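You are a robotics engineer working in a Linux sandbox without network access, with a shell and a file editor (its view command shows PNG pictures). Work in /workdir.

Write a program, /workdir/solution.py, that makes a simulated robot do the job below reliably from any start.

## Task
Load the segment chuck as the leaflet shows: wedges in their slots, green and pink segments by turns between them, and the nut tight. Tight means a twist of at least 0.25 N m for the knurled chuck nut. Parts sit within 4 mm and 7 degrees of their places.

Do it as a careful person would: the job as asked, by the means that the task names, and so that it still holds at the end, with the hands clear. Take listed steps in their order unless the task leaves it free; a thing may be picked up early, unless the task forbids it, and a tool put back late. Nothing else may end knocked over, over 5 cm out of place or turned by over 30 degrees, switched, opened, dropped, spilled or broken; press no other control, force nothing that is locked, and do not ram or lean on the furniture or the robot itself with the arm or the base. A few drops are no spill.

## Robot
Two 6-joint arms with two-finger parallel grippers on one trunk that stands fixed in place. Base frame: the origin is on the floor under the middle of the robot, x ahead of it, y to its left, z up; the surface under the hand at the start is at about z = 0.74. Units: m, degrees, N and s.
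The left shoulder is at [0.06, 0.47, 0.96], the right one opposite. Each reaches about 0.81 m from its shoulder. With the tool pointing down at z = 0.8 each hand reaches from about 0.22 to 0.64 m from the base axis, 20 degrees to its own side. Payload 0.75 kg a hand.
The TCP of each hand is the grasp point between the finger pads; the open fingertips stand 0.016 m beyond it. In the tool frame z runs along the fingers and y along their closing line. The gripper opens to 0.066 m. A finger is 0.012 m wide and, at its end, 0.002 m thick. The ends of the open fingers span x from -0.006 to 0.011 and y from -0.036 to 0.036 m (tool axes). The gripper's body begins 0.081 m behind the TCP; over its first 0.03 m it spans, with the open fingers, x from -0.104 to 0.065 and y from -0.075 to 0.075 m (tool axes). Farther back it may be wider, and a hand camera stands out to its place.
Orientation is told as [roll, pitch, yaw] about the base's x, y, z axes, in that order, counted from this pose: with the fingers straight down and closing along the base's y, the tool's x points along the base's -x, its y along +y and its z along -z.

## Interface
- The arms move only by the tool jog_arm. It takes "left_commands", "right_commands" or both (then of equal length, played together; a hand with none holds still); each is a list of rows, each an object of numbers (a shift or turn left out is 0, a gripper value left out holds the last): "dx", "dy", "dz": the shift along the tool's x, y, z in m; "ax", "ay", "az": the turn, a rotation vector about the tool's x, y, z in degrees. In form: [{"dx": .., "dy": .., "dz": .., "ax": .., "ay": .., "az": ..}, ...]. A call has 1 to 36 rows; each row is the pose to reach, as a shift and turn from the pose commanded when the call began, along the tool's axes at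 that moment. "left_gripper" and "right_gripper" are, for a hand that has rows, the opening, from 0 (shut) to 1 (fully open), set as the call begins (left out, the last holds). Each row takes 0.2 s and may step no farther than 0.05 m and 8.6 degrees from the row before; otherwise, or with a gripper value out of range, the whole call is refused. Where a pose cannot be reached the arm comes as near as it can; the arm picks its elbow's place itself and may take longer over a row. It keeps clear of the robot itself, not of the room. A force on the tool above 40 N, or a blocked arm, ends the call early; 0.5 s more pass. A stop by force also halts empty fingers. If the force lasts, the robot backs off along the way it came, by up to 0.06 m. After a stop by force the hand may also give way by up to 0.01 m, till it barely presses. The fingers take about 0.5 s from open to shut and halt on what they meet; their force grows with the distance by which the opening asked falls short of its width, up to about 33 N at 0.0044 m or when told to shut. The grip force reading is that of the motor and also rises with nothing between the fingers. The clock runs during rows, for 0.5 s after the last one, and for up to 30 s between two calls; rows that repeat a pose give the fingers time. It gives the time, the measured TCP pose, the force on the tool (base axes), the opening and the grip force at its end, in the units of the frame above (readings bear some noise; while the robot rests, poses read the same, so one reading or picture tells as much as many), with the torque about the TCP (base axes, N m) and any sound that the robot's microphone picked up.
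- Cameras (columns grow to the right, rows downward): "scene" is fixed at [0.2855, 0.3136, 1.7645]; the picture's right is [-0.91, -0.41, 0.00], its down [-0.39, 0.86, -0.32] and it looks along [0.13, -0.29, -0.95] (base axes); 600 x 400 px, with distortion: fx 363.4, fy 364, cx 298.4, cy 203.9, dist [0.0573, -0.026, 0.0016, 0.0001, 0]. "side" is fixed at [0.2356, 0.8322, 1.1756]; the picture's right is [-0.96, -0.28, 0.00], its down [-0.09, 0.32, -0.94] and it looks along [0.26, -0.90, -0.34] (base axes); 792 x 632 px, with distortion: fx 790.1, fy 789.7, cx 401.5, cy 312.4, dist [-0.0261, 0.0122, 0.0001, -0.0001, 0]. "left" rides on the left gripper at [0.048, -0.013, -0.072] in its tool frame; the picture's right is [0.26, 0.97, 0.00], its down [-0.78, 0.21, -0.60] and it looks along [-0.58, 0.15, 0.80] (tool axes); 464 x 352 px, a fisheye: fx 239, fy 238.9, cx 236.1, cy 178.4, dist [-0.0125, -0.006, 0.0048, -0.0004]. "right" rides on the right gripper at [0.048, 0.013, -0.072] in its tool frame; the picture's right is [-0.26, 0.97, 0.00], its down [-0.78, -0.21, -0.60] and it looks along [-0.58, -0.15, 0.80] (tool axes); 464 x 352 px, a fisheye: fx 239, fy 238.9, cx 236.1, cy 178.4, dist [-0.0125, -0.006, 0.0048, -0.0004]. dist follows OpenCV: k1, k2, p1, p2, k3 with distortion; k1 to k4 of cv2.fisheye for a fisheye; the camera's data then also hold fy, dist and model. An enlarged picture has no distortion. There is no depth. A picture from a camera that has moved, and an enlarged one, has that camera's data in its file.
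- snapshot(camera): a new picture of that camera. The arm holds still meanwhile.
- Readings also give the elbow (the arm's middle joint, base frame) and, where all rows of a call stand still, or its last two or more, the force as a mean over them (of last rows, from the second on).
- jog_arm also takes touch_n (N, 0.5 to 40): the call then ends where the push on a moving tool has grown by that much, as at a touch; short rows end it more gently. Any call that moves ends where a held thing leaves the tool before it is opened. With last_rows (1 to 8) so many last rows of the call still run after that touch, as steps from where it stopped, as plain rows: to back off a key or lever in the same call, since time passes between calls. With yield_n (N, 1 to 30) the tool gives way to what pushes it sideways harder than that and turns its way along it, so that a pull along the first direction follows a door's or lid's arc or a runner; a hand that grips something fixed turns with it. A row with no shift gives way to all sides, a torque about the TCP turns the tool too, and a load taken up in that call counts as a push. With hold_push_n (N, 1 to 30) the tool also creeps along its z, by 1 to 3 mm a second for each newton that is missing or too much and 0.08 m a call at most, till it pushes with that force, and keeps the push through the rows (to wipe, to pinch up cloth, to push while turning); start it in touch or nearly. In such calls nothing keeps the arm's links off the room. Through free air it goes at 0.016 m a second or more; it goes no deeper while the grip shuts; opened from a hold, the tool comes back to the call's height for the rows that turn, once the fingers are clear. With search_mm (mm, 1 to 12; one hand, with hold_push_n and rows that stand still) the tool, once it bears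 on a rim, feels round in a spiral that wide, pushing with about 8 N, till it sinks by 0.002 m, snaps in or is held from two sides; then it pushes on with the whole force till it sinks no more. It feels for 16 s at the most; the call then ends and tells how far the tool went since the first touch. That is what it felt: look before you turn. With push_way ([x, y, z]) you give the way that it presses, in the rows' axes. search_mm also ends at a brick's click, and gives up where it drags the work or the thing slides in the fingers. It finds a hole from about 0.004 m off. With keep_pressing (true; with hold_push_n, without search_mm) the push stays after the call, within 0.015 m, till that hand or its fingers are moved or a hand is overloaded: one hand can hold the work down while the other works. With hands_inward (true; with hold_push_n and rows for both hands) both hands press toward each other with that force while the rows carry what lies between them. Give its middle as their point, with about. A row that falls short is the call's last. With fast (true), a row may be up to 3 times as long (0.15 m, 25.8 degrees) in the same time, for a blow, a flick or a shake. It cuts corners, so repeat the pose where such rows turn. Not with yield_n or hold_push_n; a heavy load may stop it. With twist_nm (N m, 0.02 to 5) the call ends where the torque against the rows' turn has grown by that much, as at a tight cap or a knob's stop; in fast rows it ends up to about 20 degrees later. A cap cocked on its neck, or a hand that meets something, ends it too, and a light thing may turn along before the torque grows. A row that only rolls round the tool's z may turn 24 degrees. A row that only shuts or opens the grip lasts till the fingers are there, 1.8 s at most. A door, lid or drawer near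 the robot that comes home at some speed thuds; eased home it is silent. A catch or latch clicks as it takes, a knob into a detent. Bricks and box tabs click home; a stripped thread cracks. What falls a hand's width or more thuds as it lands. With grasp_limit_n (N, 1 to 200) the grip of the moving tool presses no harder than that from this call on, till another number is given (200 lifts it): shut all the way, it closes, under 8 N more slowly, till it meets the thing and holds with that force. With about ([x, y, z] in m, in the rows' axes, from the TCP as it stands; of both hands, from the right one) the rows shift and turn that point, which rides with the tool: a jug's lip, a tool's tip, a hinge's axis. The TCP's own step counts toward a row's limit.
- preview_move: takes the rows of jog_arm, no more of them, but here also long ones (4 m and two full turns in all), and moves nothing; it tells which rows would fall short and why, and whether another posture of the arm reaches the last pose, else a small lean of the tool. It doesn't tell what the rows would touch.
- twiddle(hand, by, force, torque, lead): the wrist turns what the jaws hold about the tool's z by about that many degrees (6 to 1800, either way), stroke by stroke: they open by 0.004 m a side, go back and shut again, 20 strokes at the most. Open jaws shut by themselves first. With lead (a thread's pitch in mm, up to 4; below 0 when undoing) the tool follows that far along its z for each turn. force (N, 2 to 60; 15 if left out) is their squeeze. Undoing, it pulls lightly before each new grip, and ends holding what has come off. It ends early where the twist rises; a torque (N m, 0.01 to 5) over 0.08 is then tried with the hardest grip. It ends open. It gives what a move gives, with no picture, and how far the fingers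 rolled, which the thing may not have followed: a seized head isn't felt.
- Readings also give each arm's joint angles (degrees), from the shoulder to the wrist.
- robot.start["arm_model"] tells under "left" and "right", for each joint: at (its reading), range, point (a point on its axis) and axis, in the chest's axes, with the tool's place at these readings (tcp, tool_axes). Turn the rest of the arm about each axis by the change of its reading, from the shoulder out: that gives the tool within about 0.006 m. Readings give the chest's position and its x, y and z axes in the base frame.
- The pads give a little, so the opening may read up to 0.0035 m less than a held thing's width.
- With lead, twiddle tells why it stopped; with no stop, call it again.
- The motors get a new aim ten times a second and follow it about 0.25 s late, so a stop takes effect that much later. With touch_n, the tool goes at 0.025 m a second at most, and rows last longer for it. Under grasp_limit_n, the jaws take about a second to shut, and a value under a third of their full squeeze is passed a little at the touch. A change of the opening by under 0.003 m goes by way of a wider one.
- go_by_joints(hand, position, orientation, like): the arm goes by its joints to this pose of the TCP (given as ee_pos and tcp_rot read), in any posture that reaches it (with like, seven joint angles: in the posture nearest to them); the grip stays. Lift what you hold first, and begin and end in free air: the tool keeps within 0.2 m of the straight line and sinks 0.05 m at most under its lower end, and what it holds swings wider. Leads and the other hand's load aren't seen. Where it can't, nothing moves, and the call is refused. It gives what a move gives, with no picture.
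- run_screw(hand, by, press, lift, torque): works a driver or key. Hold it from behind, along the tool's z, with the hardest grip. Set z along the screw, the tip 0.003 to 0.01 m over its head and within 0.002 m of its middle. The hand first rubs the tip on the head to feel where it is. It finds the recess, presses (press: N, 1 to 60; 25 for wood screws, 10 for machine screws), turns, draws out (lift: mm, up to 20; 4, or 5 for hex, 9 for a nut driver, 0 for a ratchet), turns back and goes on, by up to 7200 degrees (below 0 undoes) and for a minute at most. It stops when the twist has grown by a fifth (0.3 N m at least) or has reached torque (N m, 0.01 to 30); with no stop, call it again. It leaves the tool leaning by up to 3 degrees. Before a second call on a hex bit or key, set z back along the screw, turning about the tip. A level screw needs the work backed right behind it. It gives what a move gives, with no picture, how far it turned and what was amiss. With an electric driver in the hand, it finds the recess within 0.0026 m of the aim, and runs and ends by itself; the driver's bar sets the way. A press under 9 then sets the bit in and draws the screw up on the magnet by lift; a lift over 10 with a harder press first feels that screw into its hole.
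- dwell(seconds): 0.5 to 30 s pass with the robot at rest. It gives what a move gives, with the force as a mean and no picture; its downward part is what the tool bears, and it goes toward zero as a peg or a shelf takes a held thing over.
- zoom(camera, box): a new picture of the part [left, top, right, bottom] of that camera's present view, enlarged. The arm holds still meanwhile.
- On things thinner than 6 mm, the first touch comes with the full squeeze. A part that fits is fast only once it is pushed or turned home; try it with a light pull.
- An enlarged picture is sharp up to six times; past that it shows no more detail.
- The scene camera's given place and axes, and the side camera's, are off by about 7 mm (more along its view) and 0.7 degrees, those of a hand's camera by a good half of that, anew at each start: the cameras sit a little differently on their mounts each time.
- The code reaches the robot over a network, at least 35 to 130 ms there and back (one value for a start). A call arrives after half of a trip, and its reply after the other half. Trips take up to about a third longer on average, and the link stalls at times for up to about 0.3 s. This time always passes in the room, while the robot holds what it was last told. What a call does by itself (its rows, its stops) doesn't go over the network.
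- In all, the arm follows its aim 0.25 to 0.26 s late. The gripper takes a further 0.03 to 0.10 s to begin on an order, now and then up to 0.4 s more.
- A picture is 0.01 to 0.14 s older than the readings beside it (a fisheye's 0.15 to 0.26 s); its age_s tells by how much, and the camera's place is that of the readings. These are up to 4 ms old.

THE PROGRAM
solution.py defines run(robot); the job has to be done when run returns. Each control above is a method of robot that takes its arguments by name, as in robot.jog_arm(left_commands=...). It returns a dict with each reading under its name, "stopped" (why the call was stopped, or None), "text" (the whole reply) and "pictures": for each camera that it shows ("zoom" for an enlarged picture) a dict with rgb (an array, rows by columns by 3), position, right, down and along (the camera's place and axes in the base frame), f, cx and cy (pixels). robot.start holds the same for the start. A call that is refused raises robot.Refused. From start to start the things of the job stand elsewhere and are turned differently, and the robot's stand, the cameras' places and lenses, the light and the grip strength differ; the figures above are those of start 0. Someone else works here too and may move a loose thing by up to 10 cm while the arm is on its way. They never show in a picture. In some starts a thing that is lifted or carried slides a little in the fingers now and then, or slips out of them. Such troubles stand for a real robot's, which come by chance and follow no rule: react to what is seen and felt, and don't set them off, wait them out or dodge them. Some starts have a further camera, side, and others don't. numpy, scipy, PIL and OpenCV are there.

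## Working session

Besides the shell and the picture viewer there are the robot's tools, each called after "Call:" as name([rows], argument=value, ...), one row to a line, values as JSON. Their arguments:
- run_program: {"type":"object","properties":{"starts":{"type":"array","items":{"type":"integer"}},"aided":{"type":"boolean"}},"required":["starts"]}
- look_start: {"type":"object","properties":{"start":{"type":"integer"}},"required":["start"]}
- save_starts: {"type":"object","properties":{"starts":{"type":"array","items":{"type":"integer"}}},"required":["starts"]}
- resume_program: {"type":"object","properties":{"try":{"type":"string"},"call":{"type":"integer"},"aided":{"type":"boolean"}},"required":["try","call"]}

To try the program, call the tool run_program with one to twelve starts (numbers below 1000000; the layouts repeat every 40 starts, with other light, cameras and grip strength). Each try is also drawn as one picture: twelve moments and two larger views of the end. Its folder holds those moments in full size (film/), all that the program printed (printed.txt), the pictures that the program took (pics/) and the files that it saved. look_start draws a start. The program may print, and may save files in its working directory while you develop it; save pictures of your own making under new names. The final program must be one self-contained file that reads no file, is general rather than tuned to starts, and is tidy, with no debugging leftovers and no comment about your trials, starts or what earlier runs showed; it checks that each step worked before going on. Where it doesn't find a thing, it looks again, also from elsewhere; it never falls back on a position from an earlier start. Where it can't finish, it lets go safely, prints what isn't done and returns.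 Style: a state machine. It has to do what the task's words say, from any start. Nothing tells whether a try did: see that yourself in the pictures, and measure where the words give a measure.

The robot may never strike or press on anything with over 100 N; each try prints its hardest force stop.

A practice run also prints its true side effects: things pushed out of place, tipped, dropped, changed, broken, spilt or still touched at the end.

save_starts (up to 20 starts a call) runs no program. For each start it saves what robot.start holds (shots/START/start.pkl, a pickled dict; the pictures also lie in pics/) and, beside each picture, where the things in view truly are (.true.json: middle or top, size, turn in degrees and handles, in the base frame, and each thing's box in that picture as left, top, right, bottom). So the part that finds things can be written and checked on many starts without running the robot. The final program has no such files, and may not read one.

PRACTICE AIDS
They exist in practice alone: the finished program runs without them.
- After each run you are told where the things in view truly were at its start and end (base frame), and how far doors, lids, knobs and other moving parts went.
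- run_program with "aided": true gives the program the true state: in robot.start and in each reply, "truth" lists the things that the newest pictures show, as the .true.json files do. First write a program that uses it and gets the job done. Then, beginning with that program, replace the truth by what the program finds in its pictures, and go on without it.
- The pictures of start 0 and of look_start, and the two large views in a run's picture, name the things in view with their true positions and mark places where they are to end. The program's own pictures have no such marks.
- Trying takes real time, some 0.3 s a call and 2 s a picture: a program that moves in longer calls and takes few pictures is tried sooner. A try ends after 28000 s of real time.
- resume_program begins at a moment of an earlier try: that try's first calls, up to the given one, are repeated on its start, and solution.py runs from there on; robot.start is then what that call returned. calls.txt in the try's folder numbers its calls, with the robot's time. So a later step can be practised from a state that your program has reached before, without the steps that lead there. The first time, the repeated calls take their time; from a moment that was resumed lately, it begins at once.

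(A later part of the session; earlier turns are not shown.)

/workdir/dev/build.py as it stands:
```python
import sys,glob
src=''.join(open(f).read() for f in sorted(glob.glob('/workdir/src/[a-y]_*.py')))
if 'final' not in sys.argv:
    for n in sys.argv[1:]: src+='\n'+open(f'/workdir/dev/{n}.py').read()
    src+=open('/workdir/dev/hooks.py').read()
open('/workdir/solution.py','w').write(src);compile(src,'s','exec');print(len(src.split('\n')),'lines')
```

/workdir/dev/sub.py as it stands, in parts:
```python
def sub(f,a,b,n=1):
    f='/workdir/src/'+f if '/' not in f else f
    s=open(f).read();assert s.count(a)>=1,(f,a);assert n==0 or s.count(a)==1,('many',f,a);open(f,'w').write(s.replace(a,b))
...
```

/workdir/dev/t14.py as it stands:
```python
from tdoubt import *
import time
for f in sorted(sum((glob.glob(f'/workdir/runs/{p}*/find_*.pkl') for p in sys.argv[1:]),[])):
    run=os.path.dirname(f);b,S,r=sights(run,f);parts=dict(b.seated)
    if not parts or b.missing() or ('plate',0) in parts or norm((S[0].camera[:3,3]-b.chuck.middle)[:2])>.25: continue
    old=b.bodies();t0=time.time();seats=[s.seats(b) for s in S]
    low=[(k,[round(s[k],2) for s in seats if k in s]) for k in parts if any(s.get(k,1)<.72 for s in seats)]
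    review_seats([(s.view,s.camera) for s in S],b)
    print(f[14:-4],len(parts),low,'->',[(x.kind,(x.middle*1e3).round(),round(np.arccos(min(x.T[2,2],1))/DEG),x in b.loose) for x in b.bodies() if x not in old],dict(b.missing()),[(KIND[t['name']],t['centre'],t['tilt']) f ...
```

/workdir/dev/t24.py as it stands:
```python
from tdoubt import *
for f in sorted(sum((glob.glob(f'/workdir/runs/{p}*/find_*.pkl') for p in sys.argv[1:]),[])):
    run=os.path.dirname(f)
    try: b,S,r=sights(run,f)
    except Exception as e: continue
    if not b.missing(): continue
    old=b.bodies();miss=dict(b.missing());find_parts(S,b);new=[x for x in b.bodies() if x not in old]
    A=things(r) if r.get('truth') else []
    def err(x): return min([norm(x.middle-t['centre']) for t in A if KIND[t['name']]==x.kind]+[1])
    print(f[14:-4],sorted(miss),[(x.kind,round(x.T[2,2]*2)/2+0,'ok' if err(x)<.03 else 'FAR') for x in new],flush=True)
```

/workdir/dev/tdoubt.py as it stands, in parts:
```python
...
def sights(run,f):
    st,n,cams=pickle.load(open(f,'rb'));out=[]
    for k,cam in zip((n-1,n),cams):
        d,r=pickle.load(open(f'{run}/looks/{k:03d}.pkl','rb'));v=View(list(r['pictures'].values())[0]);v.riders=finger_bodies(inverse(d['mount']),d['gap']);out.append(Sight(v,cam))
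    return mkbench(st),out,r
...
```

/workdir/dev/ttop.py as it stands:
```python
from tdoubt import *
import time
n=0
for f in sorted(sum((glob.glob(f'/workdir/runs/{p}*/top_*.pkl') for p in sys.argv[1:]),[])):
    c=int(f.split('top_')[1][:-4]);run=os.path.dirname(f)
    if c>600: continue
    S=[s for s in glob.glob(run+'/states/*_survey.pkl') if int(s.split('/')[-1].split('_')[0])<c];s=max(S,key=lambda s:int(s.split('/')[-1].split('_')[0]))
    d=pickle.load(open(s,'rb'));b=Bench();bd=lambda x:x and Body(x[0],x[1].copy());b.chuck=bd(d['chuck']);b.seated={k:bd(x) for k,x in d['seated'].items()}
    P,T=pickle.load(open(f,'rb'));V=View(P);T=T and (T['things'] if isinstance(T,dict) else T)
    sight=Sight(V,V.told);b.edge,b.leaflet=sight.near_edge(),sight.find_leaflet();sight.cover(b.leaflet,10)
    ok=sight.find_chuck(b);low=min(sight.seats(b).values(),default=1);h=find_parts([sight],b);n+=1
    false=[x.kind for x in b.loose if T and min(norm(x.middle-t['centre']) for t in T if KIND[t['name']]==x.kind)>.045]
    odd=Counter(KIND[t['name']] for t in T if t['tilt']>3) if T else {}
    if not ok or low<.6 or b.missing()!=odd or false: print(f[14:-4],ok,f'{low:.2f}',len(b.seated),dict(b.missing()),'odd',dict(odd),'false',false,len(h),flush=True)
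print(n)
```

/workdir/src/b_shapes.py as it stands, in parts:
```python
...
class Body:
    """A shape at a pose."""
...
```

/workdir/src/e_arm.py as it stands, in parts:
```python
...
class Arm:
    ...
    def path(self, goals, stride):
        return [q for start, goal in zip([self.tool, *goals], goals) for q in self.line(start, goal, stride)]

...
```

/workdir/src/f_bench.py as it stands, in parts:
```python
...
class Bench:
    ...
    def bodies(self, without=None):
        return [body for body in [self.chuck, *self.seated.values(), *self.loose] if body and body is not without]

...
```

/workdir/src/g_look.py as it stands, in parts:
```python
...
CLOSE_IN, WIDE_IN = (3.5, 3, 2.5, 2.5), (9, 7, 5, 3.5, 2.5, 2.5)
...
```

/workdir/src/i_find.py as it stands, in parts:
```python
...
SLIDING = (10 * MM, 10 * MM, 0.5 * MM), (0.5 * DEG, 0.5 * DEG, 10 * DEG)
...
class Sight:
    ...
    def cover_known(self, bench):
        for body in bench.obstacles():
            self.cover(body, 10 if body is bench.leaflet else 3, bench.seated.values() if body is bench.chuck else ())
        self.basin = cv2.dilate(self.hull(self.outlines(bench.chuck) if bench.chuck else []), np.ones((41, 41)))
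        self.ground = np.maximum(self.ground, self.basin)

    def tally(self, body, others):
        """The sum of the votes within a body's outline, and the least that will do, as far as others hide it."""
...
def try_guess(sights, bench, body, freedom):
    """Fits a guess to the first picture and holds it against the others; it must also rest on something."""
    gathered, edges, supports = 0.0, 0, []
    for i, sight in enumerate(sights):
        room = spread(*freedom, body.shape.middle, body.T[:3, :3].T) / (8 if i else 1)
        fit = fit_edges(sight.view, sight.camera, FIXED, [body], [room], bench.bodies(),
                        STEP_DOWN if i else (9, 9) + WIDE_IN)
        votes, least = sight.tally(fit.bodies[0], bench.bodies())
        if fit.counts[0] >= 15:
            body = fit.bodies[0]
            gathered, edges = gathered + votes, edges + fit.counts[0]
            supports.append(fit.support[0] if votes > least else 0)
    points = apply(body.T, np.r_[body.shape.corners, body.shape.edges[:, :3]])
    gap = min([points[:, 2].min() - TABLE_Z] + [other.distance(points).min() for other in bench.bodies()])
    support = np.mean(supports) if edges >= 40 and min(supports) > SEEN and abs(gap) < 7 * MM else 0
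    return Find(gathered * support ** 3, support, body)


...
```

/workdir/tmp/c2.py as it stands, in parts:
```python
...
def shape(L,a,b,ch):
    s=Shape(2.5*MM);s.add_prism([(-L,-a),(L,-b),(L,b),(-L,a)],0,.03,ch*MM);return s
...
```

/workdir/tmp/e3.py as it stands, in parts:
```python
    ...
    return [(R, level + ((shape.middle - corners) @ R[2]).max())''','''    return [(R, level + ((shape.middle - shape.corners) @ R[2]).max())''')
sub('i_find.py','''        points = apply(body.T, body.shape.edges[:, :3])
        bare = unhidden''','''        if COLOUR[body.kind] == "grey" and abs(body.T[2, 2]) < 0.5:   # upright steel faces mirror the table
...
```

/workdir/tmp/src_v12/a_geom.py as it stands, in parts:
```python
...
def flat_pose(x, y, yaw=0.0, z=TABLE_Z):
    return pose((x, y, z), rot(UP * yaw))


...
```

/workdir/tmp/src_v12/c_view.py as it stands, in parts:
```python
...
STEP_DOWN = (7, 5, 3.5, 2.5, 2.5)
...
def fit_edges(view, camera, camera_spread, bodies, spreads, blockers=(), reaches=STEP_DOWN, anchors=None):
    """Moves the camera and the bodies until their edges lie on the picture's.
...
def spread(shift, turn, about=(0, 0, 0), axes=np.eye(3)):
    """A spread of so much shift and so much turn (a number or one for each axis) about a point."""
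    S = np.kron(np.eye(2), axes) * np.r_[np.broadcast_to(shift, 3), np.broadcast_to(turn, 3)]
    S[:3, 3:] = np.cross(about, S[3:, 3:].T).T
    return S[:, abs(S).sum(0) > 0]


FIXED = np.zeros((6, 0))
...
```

```bash
cd /workdir/dev && cat > t26.py <<'E'
from tdoubt import *
f=f'/workdir/runs/{sys.argv[1]}.pkl'
b,S,r=sights(os.path.dirname(f),f)
for s in S: s.cover_known(b)
body=Body('collar',flat_pose(.593,-.374,0))
for i,sight in enumerate(S):
    room = spread(*SLIDING, body.shape.middle, body.T[:3, :3].T) / (8 if i else 1)
    fit = fit_edges(sight.view, sight.camera, FIXED, [body], [room], b.bodies(), STEP_DOWN if i else (9, 9) + WIDE_IN)
    print(fit.counts,fit.support,sight.tally(fit.bodies[0],b.bodies()),fit.bodies[0].middle*1e3)
    body=fit.bodies[0]
E
python3 t26.py 035_start340/find_218; SRC=/workdir/tmp/src_v12 python3 t26.py 035_start340/find_218; sed -n 1,94p ../src/b_shapes.py; grep -n "def visible_edges" -A32 ../src/c_view.py
```

```text
[130.] [0.93] (np.float32(130.33713), np.float64(140.7)) [ 593.36 -373.52  744.45]
[129.] [0.94] (np.float32(306.38892), np.float64(165.6)) [ 592.93 -373.71  744.45]
[129.] [0.93] (np.float32(132.17679), np.float64(140.7)) [ 593.43 -373.59  744.63]
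[129.] [0.94] (np.float32(310.80438), np.float64(163.79999999999998)) [ 593.   -373.68  744.63]
# ---------------------------------------------------------------- shapes

class Shape:
    """A thing's visible edges and the convex solids that it is made of, in its own frame."""

    def __init__(self, spacing):
        self.spacing = spacing
        self.edges = np.zeros((0, 14))   # point, direction, two face normals, chamfer, rounded
        self.cylinders = []              # radius, bottom, top
        self.solids = []                 # face normals, face offsets, corners
        self.basin = None                # inner radius, height of a rim round a hollow

    def add_edge(self, a, b, face_a, face_b, chamfer=0.0, rounded=False):
        count = max(1, round(norm(b - a) / self.spacing))
        points = a + np.outer((np.arange(count) + 0.5) / count, b - a)
        rest = np.r_[unit(b - a), face_a, face_b, chamfer, rounded]
        self.edges = np.r_[self.edges, np.c_[points, np.tile(rest, (count, 1))]]

    def add_circle(self, radius, z, flat, side, chamfer=0.0):
        """flat is +1 for a top edge, -1 for an underside, 0 for a foot; side is +1 for a wall, -1 for a bore."""
        count = max(20, round(2 * np.pi * radius / self.spacing))
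        angles = np.arange(count) * 2 * np.pi / count
        out = heading(angles)
        face = np.tile(UP * flat, (count, 1)) if flat else out * side
        self.edges = np.r_[self.edges, np.c_[out * radius + UP * z, heading(angles + np.pi / 2), face,
                                             out * side, np.full(count, chamfer), np.zeros(count)]]

    def add_solid(self, low, high):
        """The solid between two level polygons that run anticlockwise; gives its side normals."""
        sides = unit(np.cross(np.roll(low, -1, 0) - low, high - low))
        normals = np.r_[sides, [UP, -UP]]
        offsets = np.r_[(sides * low).sum(1), high[0, 2], -low[0, 2]]
        self.solids.append((normals, offsets, np.r_[low, high]))
        return sides

    def add_prism(self, outline, bottom, top, chamfer=0.0, sides=None, floor=False):
        low, high = (np.c_[outline, np.full(len(outline), z)] for z in (bottom, top))
        normals = self.add_solid(low, high)
        for i in range(len(low)) if sides is None else sides:
            j = (i + 1) % len(low)
            self.add_edge(high[i], high[j], UP, normals[i], chamfer)
            self.add_edge(low[i], low[j], normals[i] if floor else -UP, normals[i], 0 if floor else chamfer)
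            if not floor:
                rounded = normals[i - 1] @ normals[i] > 0.9
                self.add_edge(low[i], high[i], normals[i - 1], normals[i], 0 if rounded else chamfer, rounded)

    def add_cylinder(self, radius, bottom, top, chamfer, solid=True, flats=(1, 0)):
        for z, flat in zip((top, bottom), flats):
            self.add_circle(radius, z, flat, 1, chamfer * abs(flat))
        self.cylinders.append((radius, bottom, top - chamfer))
        if solid:
            ring = heading(np.arange(20) * np.pi / 10) * radius
            self.add_solid(ring + UP * bottom, ring + UP * top)

    @cached_property
    def rim(self):
        ring = heading(np.arange(36) * 10 * DEG) * CHUCK_RADIUS
        return [np.r_[ring, ring + UP * RIM_TOP]] if self.basin else []

    @cached_property
    def corners(self):
        return np.concatenate([solid[2] for solid in self.solids] + self.rim)

    @cached_property
    def middle(self):
        return (self.corners.min(0) + self.corners.max(0)) / 2

    @cached_property
    def radius(self):
        return norm(self.corners - self.middle).max()

    def facing_edges(self, eye):
        """Points, directions and, on the outline, outward normals of the edges that face the eye."""
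        E = self.edges
        points, along, a, b, chamfer = E[:, :3], E[:, 3:6], E[:, 6:9], E[:, 9:12], E[:, 12:13]
        sight = unit(eye - points)
        sees_a, sees_b = (a * sight).sum(1) > 0, (b * sight).sum(1) > 0
        outline = sees_a ^ sees_b
        across = np.cross(along, sight)
        thinned = norm(across) > 0.5 * (0.618 * np.arange(len(E)) % 1)   # an edge seen end-on counts for little
        keep = np.where(E[:, 13] > 0, outline, sees_a | sees_b) & thinned
        out = unit(across)
        out *= np.sign((out * (a + b)).sum(1))[:, None]
        share = np.where(outline, (out * (a - b)).sum(1) > 0, 0.5)[:, None]
        points = points - chamfer * (share * b + (1 - share) * a)
        found = [np.c_[points, along, out * (outline | ((a * b).sum(1) > 0.999))[:, None]][keep]]
        for radius, bottom, top in self.cylinders:
            if norm(eye[:2]) > radius:
                for sign in (-1, 1):
                    side = heading(np.arctan2(eye[1], eye[0]) + sign * np.arccos(radius / norm(eye[:2])))
                    zs = np.arange(bottom + self.spacing / 2, top, self.spacing)
                    found.append(np.c_[side * radius + np.outer(zs, UP), np.tile(np.r_[UP, side], (len(zs), 1))])
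        found = np.concatenate(found)
        return found[:, :3], found[:, 3:6], found[:, 6:]
89:def visible_edges(view, camera, body, bodies):
90-    points, along, out = body.shape.facing_edges(apply(inverse(body.T), camera[:3, 3]))
91-    keep = view.shows(view.project(apply(inverse(camera) @ body.T, points)))
92-    others = [b for b in bodies if b is not body and not (b.kind == body.kind == "finger")]
93-    others += [b.at(camera @ b.T) for b in view.riders]
94-    keep[keep] = unhidden(apply(body.T, points[keep]), camera[:3, 3], [body] + others, body)
95-    return points[keep], along[keep], out[keep]
96-
97-
98-def image_normals(view, X, along):
99-    pixels = view.project(X)
100-    return pixels, unit(view.project(X + along * 1e-4) - pixels)[:, ::-1] * (1, -1)
101-
102-
103-Fit = namedtuple("Fit", "camera bodies support counts covariance")
104-STEP_DOWN = (7, 5, 3.5, 2.5, 2.5)
105-EDGE_FLOOR, EDGE_FULL = 0.12, 0.8
106-
107-
108-def fit_edges(view, camera, camera_spread, bodies, spreads, blockers=(), reaches=STEP_DOWN, anchors=None):
109-    """Moves the camera and the bodies until their edges lie on the picture's.
110-
111-    A spread is a matrix whose columns are the steps (see nudged) that count as one standard deviation
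112-    from the anchor; the anchors are the camera's pose and the bodies' poses, the given ones by default.
113-    """
114-    anchors = anchors or [camera] + [b.T for b in bodies]
115-    spreads = [camera_spread] + list(spreads)
116-    poses = [camera] + [b.T for b in bodies]
117-    ends = np.cumsum([0] + [s.shape[1] for s in spreads])
118-    blocks = [slice(a, b) for a, b in zip(ends, ends[1:])]
119-    x = np.concatenate([np.linalg.pinv(s) @ difference(a, T) for s, a, T in zip(spreads, anchors, poses)])
120-    for turn, reach in enumerate(reaches):
121-        placed = [b.at(T) for b, T in zip(bodies, poses[1:])]
```

```bash
cd /workdir/dev && python3 - <<'E'
from sub import *
sub('i_find.py','''            supports.append(fit.support[0] if votes > least else 0)
''','''            supports.append(fit.support[0] if votes > least * min(1.6 - fit.support[0], 1) else 0)
''')
E
(timeout 500 python3 ttop.py 039 > ../tmp/tt39.txt 2>&1 & timeout 500 python3 ttop.py 035 > ../tmp/tt35.txt 2>&1 & wait); (timeout 570 python3 t24.py 031 033 035 039 > ../tmp/f13.txt 2>&1 & python3 t20.py '042*' > ../tmp/t20.txt 2>&1 & wait);  cd ..; diff tmp/tt39.txt tmp/tt39o.txt; diff tmp/tt35.txt tmp/tt35o.txt; diff tmp/f13.txt tmp/f12.txt; cat tmp/t20.txt
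```

```text
Counter({('nut', True): 56, ('collar', True): 25, ('collar', False): 18})
Traceback (most recent call last):
  File "/workdir/dev/t20.py", line 26, in <module>
    print(n);ims and mont(ims,8,'tmp/m.png',.9)
                     ~~~~^^^^^^^^^^^^^^^^^^^^^^
  File "/workdir/dev/mont.py", line 9, in mont
    M.save(out)
    ~~~~~~^^^^^
FileNotFoundError: [Errno 2] No such file or directory: 'tmp/m.png'
```

```bash
cd /workdir/dev && (timeout 570 python3 ttop.py 031 033 > ../tmp/tta.txt 2>&1 & SRC=/workdir/tmp/src_v12 timeout 570 python3 ttop.py 031 033 > ../tmp/ttb.txt 2>&1 & wait); diff ../tmp/tta.txt ../tmp/ttb.txt; tail -1 ../tmp/tta.txt; (timeout 300 python3 t14.py 035 039 037 038 > ../tmp/r13.txt 2>&1 & SRC=/workdir/tmp/src_v12 timeout 300 python3 t14.py 035 039 037 038 > ../tmp/r12.txt 2>&1 & wait); diff <(sed 's/ [0-9.]*s$//' ../tmp/r13.txt) <(sed 's/ [0-9.]*s$//' ../tmp/r12.txt); wc -l ../tmp/r13.txt; cat flip.py
```

```text
139
48 ../tmp/r13.txt
LIMIT=700
_F=dict(todo=None,checked=0,want=None)
_St=Staging
class Staging(_St):
    def __init__(s,b,a,p):
        _St.__init__(s,b,a,p)
        if _F['want'] is not None:
            s.values=np.where(abs(s.poses[:,2,2]-_F['want'])<.1,0.,np.inf);s.unchecked=set()
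def _devpick(j,part):
    st=Staging(j.bench,j.arms,part);g=grasps_from_above(part.kind,part.T);turn=np.arccos(-g.tools[:,2,2])/DEG
    g=subset(g,(turn>38)&(turn<52) if _F['want']==0 else (turn>128)&(turn<142));best=None
    for arm in j.arms:
        c=taking_costs(j.bench,arm,part,g)
        for i in np.argsort(c)[:12]:
            if np.isfinite(c[i]): best=cheapest([best,Pick(c[i]+st.best(arm,g.tools[i],g.widths[i])[0],arm,part,g.tools[i],g.widths[i],None)])
    return best
_planF=Job.plan
def _plan3(s):
    b=s.bench;tr={_KIND[t['name']]:t['tilt'] for t in _things(s.robot.snapshot(camera='scene')) if _KIND[t['name']] in('nut','collar')}
    P={p.kind:p for p in b.loose};print(' TILT',tr,{k:round(P[k].T[2,2],2) for k in('nut','collar') if k in P})
    if _F['todo'] is None:
        n=int(abs(s.robot.start['left_ee_pos'][0])*1e4)%3
        _F['todo']=[[('nut',0),('nut',-1)],[('nut',0),('collar',0)],[('nut',0),('nut',-1),('collar',0)]][n];print('TODO',n)
    while _F['todo']:
        k,w=_F['todo'].pop(0);_F['want']=w
        s.pick=k in P and _devpick(s,P[k])
        if s.pick: return s.take
        if k in P: print('nopick',k)
    if _F['want'] is not None:
        _F['want']=None;b.handled=None;print('SET',*tr.values());return s.survey
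    if not all(b.stands_free(p) for p in b.loose): return _planF(s)
    if b.missing(): print('MISSING',dict(b.missing()),tr);return None
    if _F['checked']: print('FINE' if max(tr.values())<5 else 'WRONG',*tr.values());return None
    s.pick=relay_pick(b,s.arms,P['nut']);return s.take
Job.plan=_plan3
_owu=other_way_up
def other_way_up(a,b,n):
    r=_owu(a,b,n);print('  other_way_up',r,round(n.T[2,2],2))
    if not r and _F['want'] is None and n.T[2,2]>.9: _F['checked']=1
    return r
```

```bash
cd /workdir && awk 'length>120' src/*.py; rm -rf tmp/src_v13 && cp -r src tmp/src_v13 && python3 dev/build.py flip && md5sum tmp/final_v12.py
```

```text
2516 lines
de0efa4495a321dfe1a9b2378f82cdc9  tmp/final_v12.py
```

Call:
run_program(starts=[1,6,13,27,34,22], aided=true)

```text
start 1: the program ran to its end; ended at 255 s after 140 calls; force stops 0; side effects: none; picture: runs/043_start1/film.png
truly, at the start (base frame, m): chuck body middle [0.411, 0.049, 0.787], turned -140.0 degrees; brass wedge middle [0.537, -0.132, 0.755], turned -158.0 degrees; coarse grinding segment middle [0.527, 0.222, 0.782], turned -90.0 degrees; brass wedge middle [0.522, -0.194, 0.755], turned 5.0 degrees; fine grinding segment middle [0.395, 0.255, 0.782], turned -167.0 degrees; brass wedge middle [0.595, -0.293, 0.755], turned -13.0 degrees; coarse grinding segment middle [0.529, 0.29, 0.782], turned 180.0 degrees; brass wedge middle [0.411, -0.134, 0.755], turned -1.0 degrees; fine grinding segment middle [0.293, 0.243, 0.782], turned 167.0 degrees; brass wedge middle [0.373, -0.208, 0.755], turned -68.0 degrees; coarse grinding segment middle [0.522, 0.392, 0.782], turned -153.0 degrees; brass wedge middle [0.467, -0.29, 0.755], turned -148.0 degrees; fine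 grinding segment middle [0.423, 0.382, 0.782], turned -167.0 degrees; clamp plate middle [0.299, 0.425, 0.753], turned -27.0 degrees; thrust collar middle [0.469, -0.385, 0.744], turned -14.0 degrees; knurled chuck nut middle [0.271, -0.228, 0.749], turned 66.0 degrees
truly, at the end (base frame, m): chuck body middle [0.411, 0.049, 0.787], turned -140.0 degrees; brass wedge middle [0.537, -0.132, 0.755], turned -158.0 degrees; coarse grinding segment middle [0.527, 0.222, 0.782], turned -90.0 degrees; brass wedge middle [0.522, -0.194, 0.755], turned 5.0 degrees; fine grinding segment middle [0.395, 0.255, 0.782], turned -167.0 degrees; brass wedge middle [0.595, -0.293, 0.755], turned -13.0 degrees; coarse grinding segment middle [0.529, 0.29, 0.782], turned 180.0 degrees; brass wedge middle [0.411, -0.134, 0.755], turned -1.0 degrees; fine grinding segment middle [0.293, 0.243, 0.782], turned 167.0 degrees; brass wedge middle [0.373, -0.208, 0.755], turned -68.0 degrees; coarse grinding segment middle [0.522, 0.392, 0.782], turned -153.0 degrees; brass wedge middle [0.467, -0.29, 0.755], turned -148.0 degrees; fine grinding segment middle [0.423, 0.382, 0.782], turned -167.0 degrees; clamp plate middle [0.299, 0.425, 0.753], turned -27.0 degrees; thrust collar middle [0.578, -0.364, 0.744], turned -71.0 degrees; knurled chuck nut middle [0.611, 0.44, 0.749], turned -69.0 degrees
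TODO 1; SET 90 90; FINE 0 0; Not done: 6 wedge not in place, 3 green not in place, 3 pink not in place, 1 plate not in; END ---pp-  BAD wedge:165mm/78 green:135mm/160 wedge:206mm/85 pink:141mm/123;

start 6: the program ran to its end; ended at 644 s after 485 calls; force stops 0; side effects: none; picture: runs/043_start6/film.png
truly, at the start (base frame, m): chuck body middle [0.369, 0.055, 0.787], turned 82.0 degrees; brass wedge middle [0.544, -0.106, 0.755], turned -60.0 degrees; coarse grinding segment middle [0.509, 0.254, 0.782], turned -160.0 degrees; brass wedge middle [0.49, -0.234, 0.755], turned -48.0 degrees; fine grinding segment middle [0.405, 0.225, 0.782], turned -158.0 degrees; brass wedge middle [0.541, -0.327, 0.755], turned 25.0 degrees; coarse grinding segment middle [0.519, 0.34, 0.782], turned -168.0 degrees; brass wedge middle [0.408, -0.152, 0.755], turned -10.0 degrees; fine grinding segment middle [0.457, 0.339, 0.782], turned 30.0 degrees; brass wedge middle [0.396, -0.214, 0.755], turned -22.0 degrees; coarse grinding segment middle [0.507, 0.437, 0.782], turned -88.0 degrees; brass wedge middle [0.372, -0.319, 0.755], turned -47.0 degrees; fine grinding segment middle [0.408, 0.47, 0.782], turned -149.0 degrees; clamp plate middle [0.289, 0.333, 0.753], turned -66.0 degrees; thrust collar middle [0.486, -0.121, 0.744], turned 169.0 degrees; knurled chuck nut middle [0.269, -0.135, 0.749], turned 129.0 degrees
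truly, at the end (base frame, m): 
able argument is empty.; EXC Traceback (most recent call last):; Trouble: max() iterable argument is empty.; Not done: 6 wedge not in place, 3 green not in place, 3 pink not in place, 1 plate not in;

start 13: the program ran to its end; ended at 714 s after 397 calls; force stops 0; side effects: sc collar is still touched; picture: runs/043_start13/film.png
truly, at the start (base frame, m): chuck body middle [0.435, 0.004, 0.787], turned 168.0 degrees; brass wedge middle [0.484, -0.206, 0.755], turned -3.0 degrees; coarse grinding segment middle [0.535, 0.192, 0.782], turned -159.0 degrees; brass wedge middle [0.525, -0.29, 0.755], turned -25.0 degrees; fine grinding segment middle [0.392, 0.214, 0.782], turned 148.0 degrees; brass wedge middle [0.594, -0.357, 0.755], turned 24.0 degrees; coarse grinding segment middle [0.62, 0.281, 0.782], turned -169.0 degrees; brass wedge middle [0.313, -0.179, 0.755], turned 6.0 degrees; fine grinding segment middle [0.457, 0.301, 0.782], turned 7.0 degrees; brass wedge middle [0.449, -0.283, 0.755], turned -50.0 degrees; coarse grinding segment middle [0.621, 0.37, 0.782], turned -164.0 degrees; brass wedge middle [0.374, -0.24, 0.755], turned 30.0 degrees; fine grinding segment middle [0.405, 0.428, 0.782], turned 176.0 degrees; clamp plate middle [0.277, 0.328, 0.753], turned -108.0 degrees; thrust collar middle [0.571, -0.189, 0.744], turned -178.0 degrees; knurled chuck nut middle [0.339, -0.35, 0.749], turned 79.0 degrees
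truly, at the end (base frame, m): chuck body middle [0.435, 0.004, 0.787], turned 168.0 degrees; brass wedge middle [0.484, -0.206, 0.755], turned -3.0 degrees; coarse grinding segment middle [0.535, 0.192, 0.782], turned -159.0 degrees; brass wedge middle [0.525, -0.29, 0.755], turned -25.0 degrees; fine grinding segment middle [0.392, 0.214, 0.782], turned 148.0 degrees; brass wedge middle [0.594, -0.357, 0.755], turned 24.0 degrees; coarse grinding segment middle [0.62, 0.281, 0.782], turned -169.0 degrees; brass wedge middle [0.313, -0.179, 0.755], turned 6.0 degrees; fine grinding segment middle [0.457, 0.301, 0.782], turned 7.0 degrees; brass wedge middle [0.449, -0.283, 0.755], turned -50.0 degrees; coarse grinding segment middle [0.621, 0.37, 0.782], turned -164.0 degrees; brass wedge middle [0.374, -0.24, 0.755], turned 30.0 degrees; fine grinding segment middle [0.405, 0.428, 0.782], turned 176.0 degrees; clamp plate middle [0.277, 0.328, 0.753], turned -108.0 degrees; thrust collar middle [0.365, -0.414, 0.776], turned -18.0 degrees; knurled chuck nut middle [0.426, -0.149, 0.749], turned -45.0 degrees
should.; SET 90 90; TIME LIMIT; Not done: 6 wedge not in place, 3 green not in place, 3 pink not in place, 1 plate not in; END ----p-  BAD wedge:153mm/69 green:141mm/123 wedge:244mm/47 pink:148mm/70;

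start 27: the program ran to its end; ended at 378 s after 210 calls; force stops 0; side effects: none; picture: runs/043_start27/film.png
truly, at the start (base frame, m): chuck body middle [0.437, -0.044, 0.787], turned 90.0 degrees; brass wedge middle [0.601, -0.224, 0.755], turned -20.0 degrees; coarse grinding segment middle [0.508, 0.145, 0.782], turned -177.0 degrees; brass wedge middle [0.536, -0.299, 0.755], turned -40.0 degrees; fine grinding segment middle [0.424, 0.126, 0.782], turned 156.0 degrees; brass wedge middle [0.562, -0.393, 0.755], turned 6.0 degrees; coarse grinding segment middle [0.581, 0.133, 0.782], turned -162.0 degrees; brass wedge middle [0.466, -0.196, 0.755], turned 16.0 degrees; fine grinding segment middle [0.424, 0.231, 0.782], turned 155.0 degrees; brass wedge middle [0.343, -0.185, 0.755], turned -91.0 degrees; coarse grinding segment middle [0.545, 0.344, 0.782], turned -37.0 degrees; brass wedge middle [0.455, -0.293, 0.755], turned 18.0 degrees; fine grinding segment middle [0.464, 0.319, 0.782], turned 175.0 degrees; clamp plate middle [0.318, 0.286, 0.753], turned 179.0 degrees; thrust collar middle [0.588, -0.095, 0.744], turned -9.0 degrees; knurled chuck nut middle [0.336, -0.296, 0.749], turned 102.0 degrees
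truly, at the end (base frame, m): chuck body middle [0.437, -0.044, 0.787], turned 90.0 degrees; brass wedge middle [0.601, -0.224, 0.755], turned -20.0 degrees; coarse grinding segment middle [0.508, 0.145, 0.782], turned -177.0 degrees; brass wedge middle [0.536, -0.299, 0.755], turned -40.0 degrees; fine grinding segment middle [0.424, 0.126, 0.782], turned 156.0 degrees; brass wedge middle [0.562, -0.393, 0.755], turned 6.0 degrees; coarse grinding segment middle [0.581, 0.133, 0.782], turned -162.0 degrees; brass wedge middle [0.466, -0.196, 0.755], turned 16.0 degrees; fine grinding segment middle [0.424, 0.231, 0.782], turned 155.0 degrees; brass wedge middle [0.343, -0.185, 0.755], turned -91.0 degrees; coarse grinding segment middle [0.545, 0.344, 0.782], turned -37.0 degrees; brass wedge middle [0.455, -0.293, 0.755], turned 18.0 degrees; fine grinding segment middle [0.464, 0.319, 0.782], turned 175.0 degrees; clamp plate middle [0.318, 0.286, 0.753], turned 179.0 degrees; thrust collar middle [0.588, -0.095, 0.744], turned -9.0 degrees; knurled chuck nut middle [0.33, -0.424, 0.749], turned 88.0 degrees
TODO 0; SET 0 180; FINE 0 0; Not done: 6 wedge not in place, 3 green not in place, 3 pink not in place, 1 plate not in; END p----p  BAD wedge:184mm/10 green:127mm/123 wedge:216mm/50 pink:107mm/36;

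start 34: the program ran to its end; ended at 546 s after 355 calls; force stops 0; side effects: none; picture: runs/043_start34/film.png
truly, at the start (base frame, m): chuck body middle [0.524, -0.155, 0.787], turned -126.0 degrees; brass wedge middle [0.62, -0.348, 0.755], turned 16.0 degrees; coarse grinding segment middle [0.567, 0.046, 0.782], turned 175.0 degrees; brass wedge middle [0.669, -0.43, 0.755], turned 16.0 degrees; fine grinding segment middle [0.501, 0.033, 0.782], turned 179.0 degrees; brass wedge middle [0.624, -0.498, 0.755], turned -6.0 degrees; coarse grinding segment middle [0.638, 0.114, 0.782], turned 135.0 degrees; brass wedge middle [0.54, -0.327, 0.755], turned 3.0 degrees; fine grinding segment middle [0.429, 0.039, 0.782], turned -37.0 degrees; brass wedge middle [0.388, -0.35, 0.755], turned -5.0 degrees; coarse grinding segment middle [0.735, 0.203, 0.782], turned 110.0 degrees; brass wedge middle [0.444, -0.524, 0.755], turned 129.0 degrees; fine grinding segment middle [0.549, 0.277, 0.782], turned 175.0 degrees; clamp plate middle [0.397, 0.175, 0.753], turned -11.0 degrees; thrust collar middle [0.373, -0.475, 0.744], turned -122.0 degrees; knurled chuck nut middle [0.519, -0.42, 0.749], turned 61.0 degrees
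truly, at the end (base frame, m): chuck body middle [0.524, -0.155, 0.787], turned -126.0 degrees; brass wedge middle [0.62, -0.348, 0.755], turned 16.0 degrees; coarse grinding segment middle [0.567, 0.046, 0.782], turned 175.0 degrees; brass wedge middle [0.669, -0.43, 0.755], turned 16.0 degrees; fine grinding segment middle [0.501, 0.033, 0.782], turned 179.0 degrees; brass wedge middle [0.624, -0.498, 0.755], turned -6.0 degrees; coarse grinding segment middle [0.638, 0.114, 0.782], turned 135.0 degrees; brass wedge middle [0.54, -0.327, 0.755], turned 3.0 degrees; fine grinding segment middle [0.429, 0.039, 0.782], turned -37.0 degrees; brass wedge middle [0.388, -0.35, 0.755], turned -5.0 degrees; coarse grinding segment middle [0.735, 0.203, 0.782], turned 110.0 degrees; brass wedge middle [0.444, -0.524, 0.755], turned 129.0 degrees; fine grinding segment middle [0.549, 0.277, 0.782], turned 175.0 degrees; clamp plate middle [0.397, 0.175, 0.753], turned -11.0 degrees; thrust collar middle [0.408, -0.274, 0.744], turned -80.0 degrees; knurled chuck nut middle [0.495, -0.427, 0.749], turned -109.0 degrees
ot show as it should.; FINE 0 0; Not done: 6 wedge not in place, 3 green not in place, 3 pink not in place, 1 plate not in; END ---pp-  BAD wedge:152mm/82 green:130mm/91 wedge:248mm/82 pink:116mm/95;

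start 22: the program ran to its end; ended at 358 s after 205 calls; force stops 0; side effects: none; picture: runs/043_start22/film.png
truly, at the start (base frame, m): chuck body middle [0.456, -0.005, 0.787], turned -28.0 degrees; brass wedge middle [0.642, -0.165, 0.755], turned 121.0 degrees; coarse grinding segment middle [0.529, 0.181, 0.782], turned -174.0 degrees; brass wedge middle [0.623, -0.277, 0.755], turned 33.0 degrees; fine grinding segment middle [0.451, 0.191, 0.782], turned -167.0 degrees; brass wedge middle [0.504, -0.4, 0.755], turned -16.0 degrees; coarse grinding segment middle [0.545, 0.263, 0.782], turned 39.0 degrees; brass wedge middle [0.471, -0.201, 0.755], turned -7.0 degrees; fine grinding segment middle [0.485, 0.278, 0.782], turned -179.0 degrees; brass wedge middle [0.56, -0.296, 0.755], turned 94.0 degrees; coarse grinding segment middle [0.687, 0.387, 0.782], turned -177.0 degrees; brass wedge middle [0.473, -0.338, 0.755], turned 21.0 degrees; fine grinding segment middle [0.485, 0.406, 0.782], turned -144.0 degrees; clamp plate middle [0.358, 0.405, 0.753], turned -31.0 degrees; thrust collar middle [0.321, -0.283, 0.744], turned -131.0 degrees; knurled chuck nut middle [0.386, -0.2, 0.749], turned 84.0 degrees
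truly, at the end (base frame, m): chuck body middle [0.456, -0.005, 0.787], turned -28.0 degrees; brass wedge middle [0.642, -0.165, 0.755], turned 121.0 degrees; coarse grinding segment middle [0.529, 0.181, 0.782], turned -174.0 degrees; brass wedge middle [0.623, -0.277, 0.755], turned 33.0 degrees; fine grinding segment middle [0.451, 0.191, 0.782], turned -167.0 degrees; brass wedge middle [0.504, -0.4, 0.755], turned -16.0 degrees; coarse grinding segment middle [0.545, 0.263, 0.782], turned 39.0 degrees; brass wedge middle [0.471, -0.201, 0.755], turned -7.0 degrees; fine grinding segment middle [0.485, 0.278, 0.782], turned -179.0 degrees; brass wedge middle [0.56, -0.296, 0.755], turned 94.0 degrees; coarse grinding segment middle [0.687, 0.387, 0.782], turned -177.0 degrees; brass wedge middle [0.473, -0.338, 0.755], turned 21.0 degrees; fine grinding segment middle [0.485, 0.406, 0.782], turned -144.0 degrees; clamp plate middle [0.358, 0.405, 0.753], turned -31.0 degrees; thrust collar middle [0.335, -0.194, 0.744], turned -37.0 degrees; knurled chuck nut middle [0.39, -0.135, 0.749], turned 76.0 degrees
TODO 1; SET 90 90; FINE 0 0; Not done: 6 wedge not in place, 3 green not in place, 3 pink not in place, 1 plate not in; END -p----  BAD wedge:184mm/149 green:124mm/124 wedge:266mm/121 pink:135mm/131;
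```

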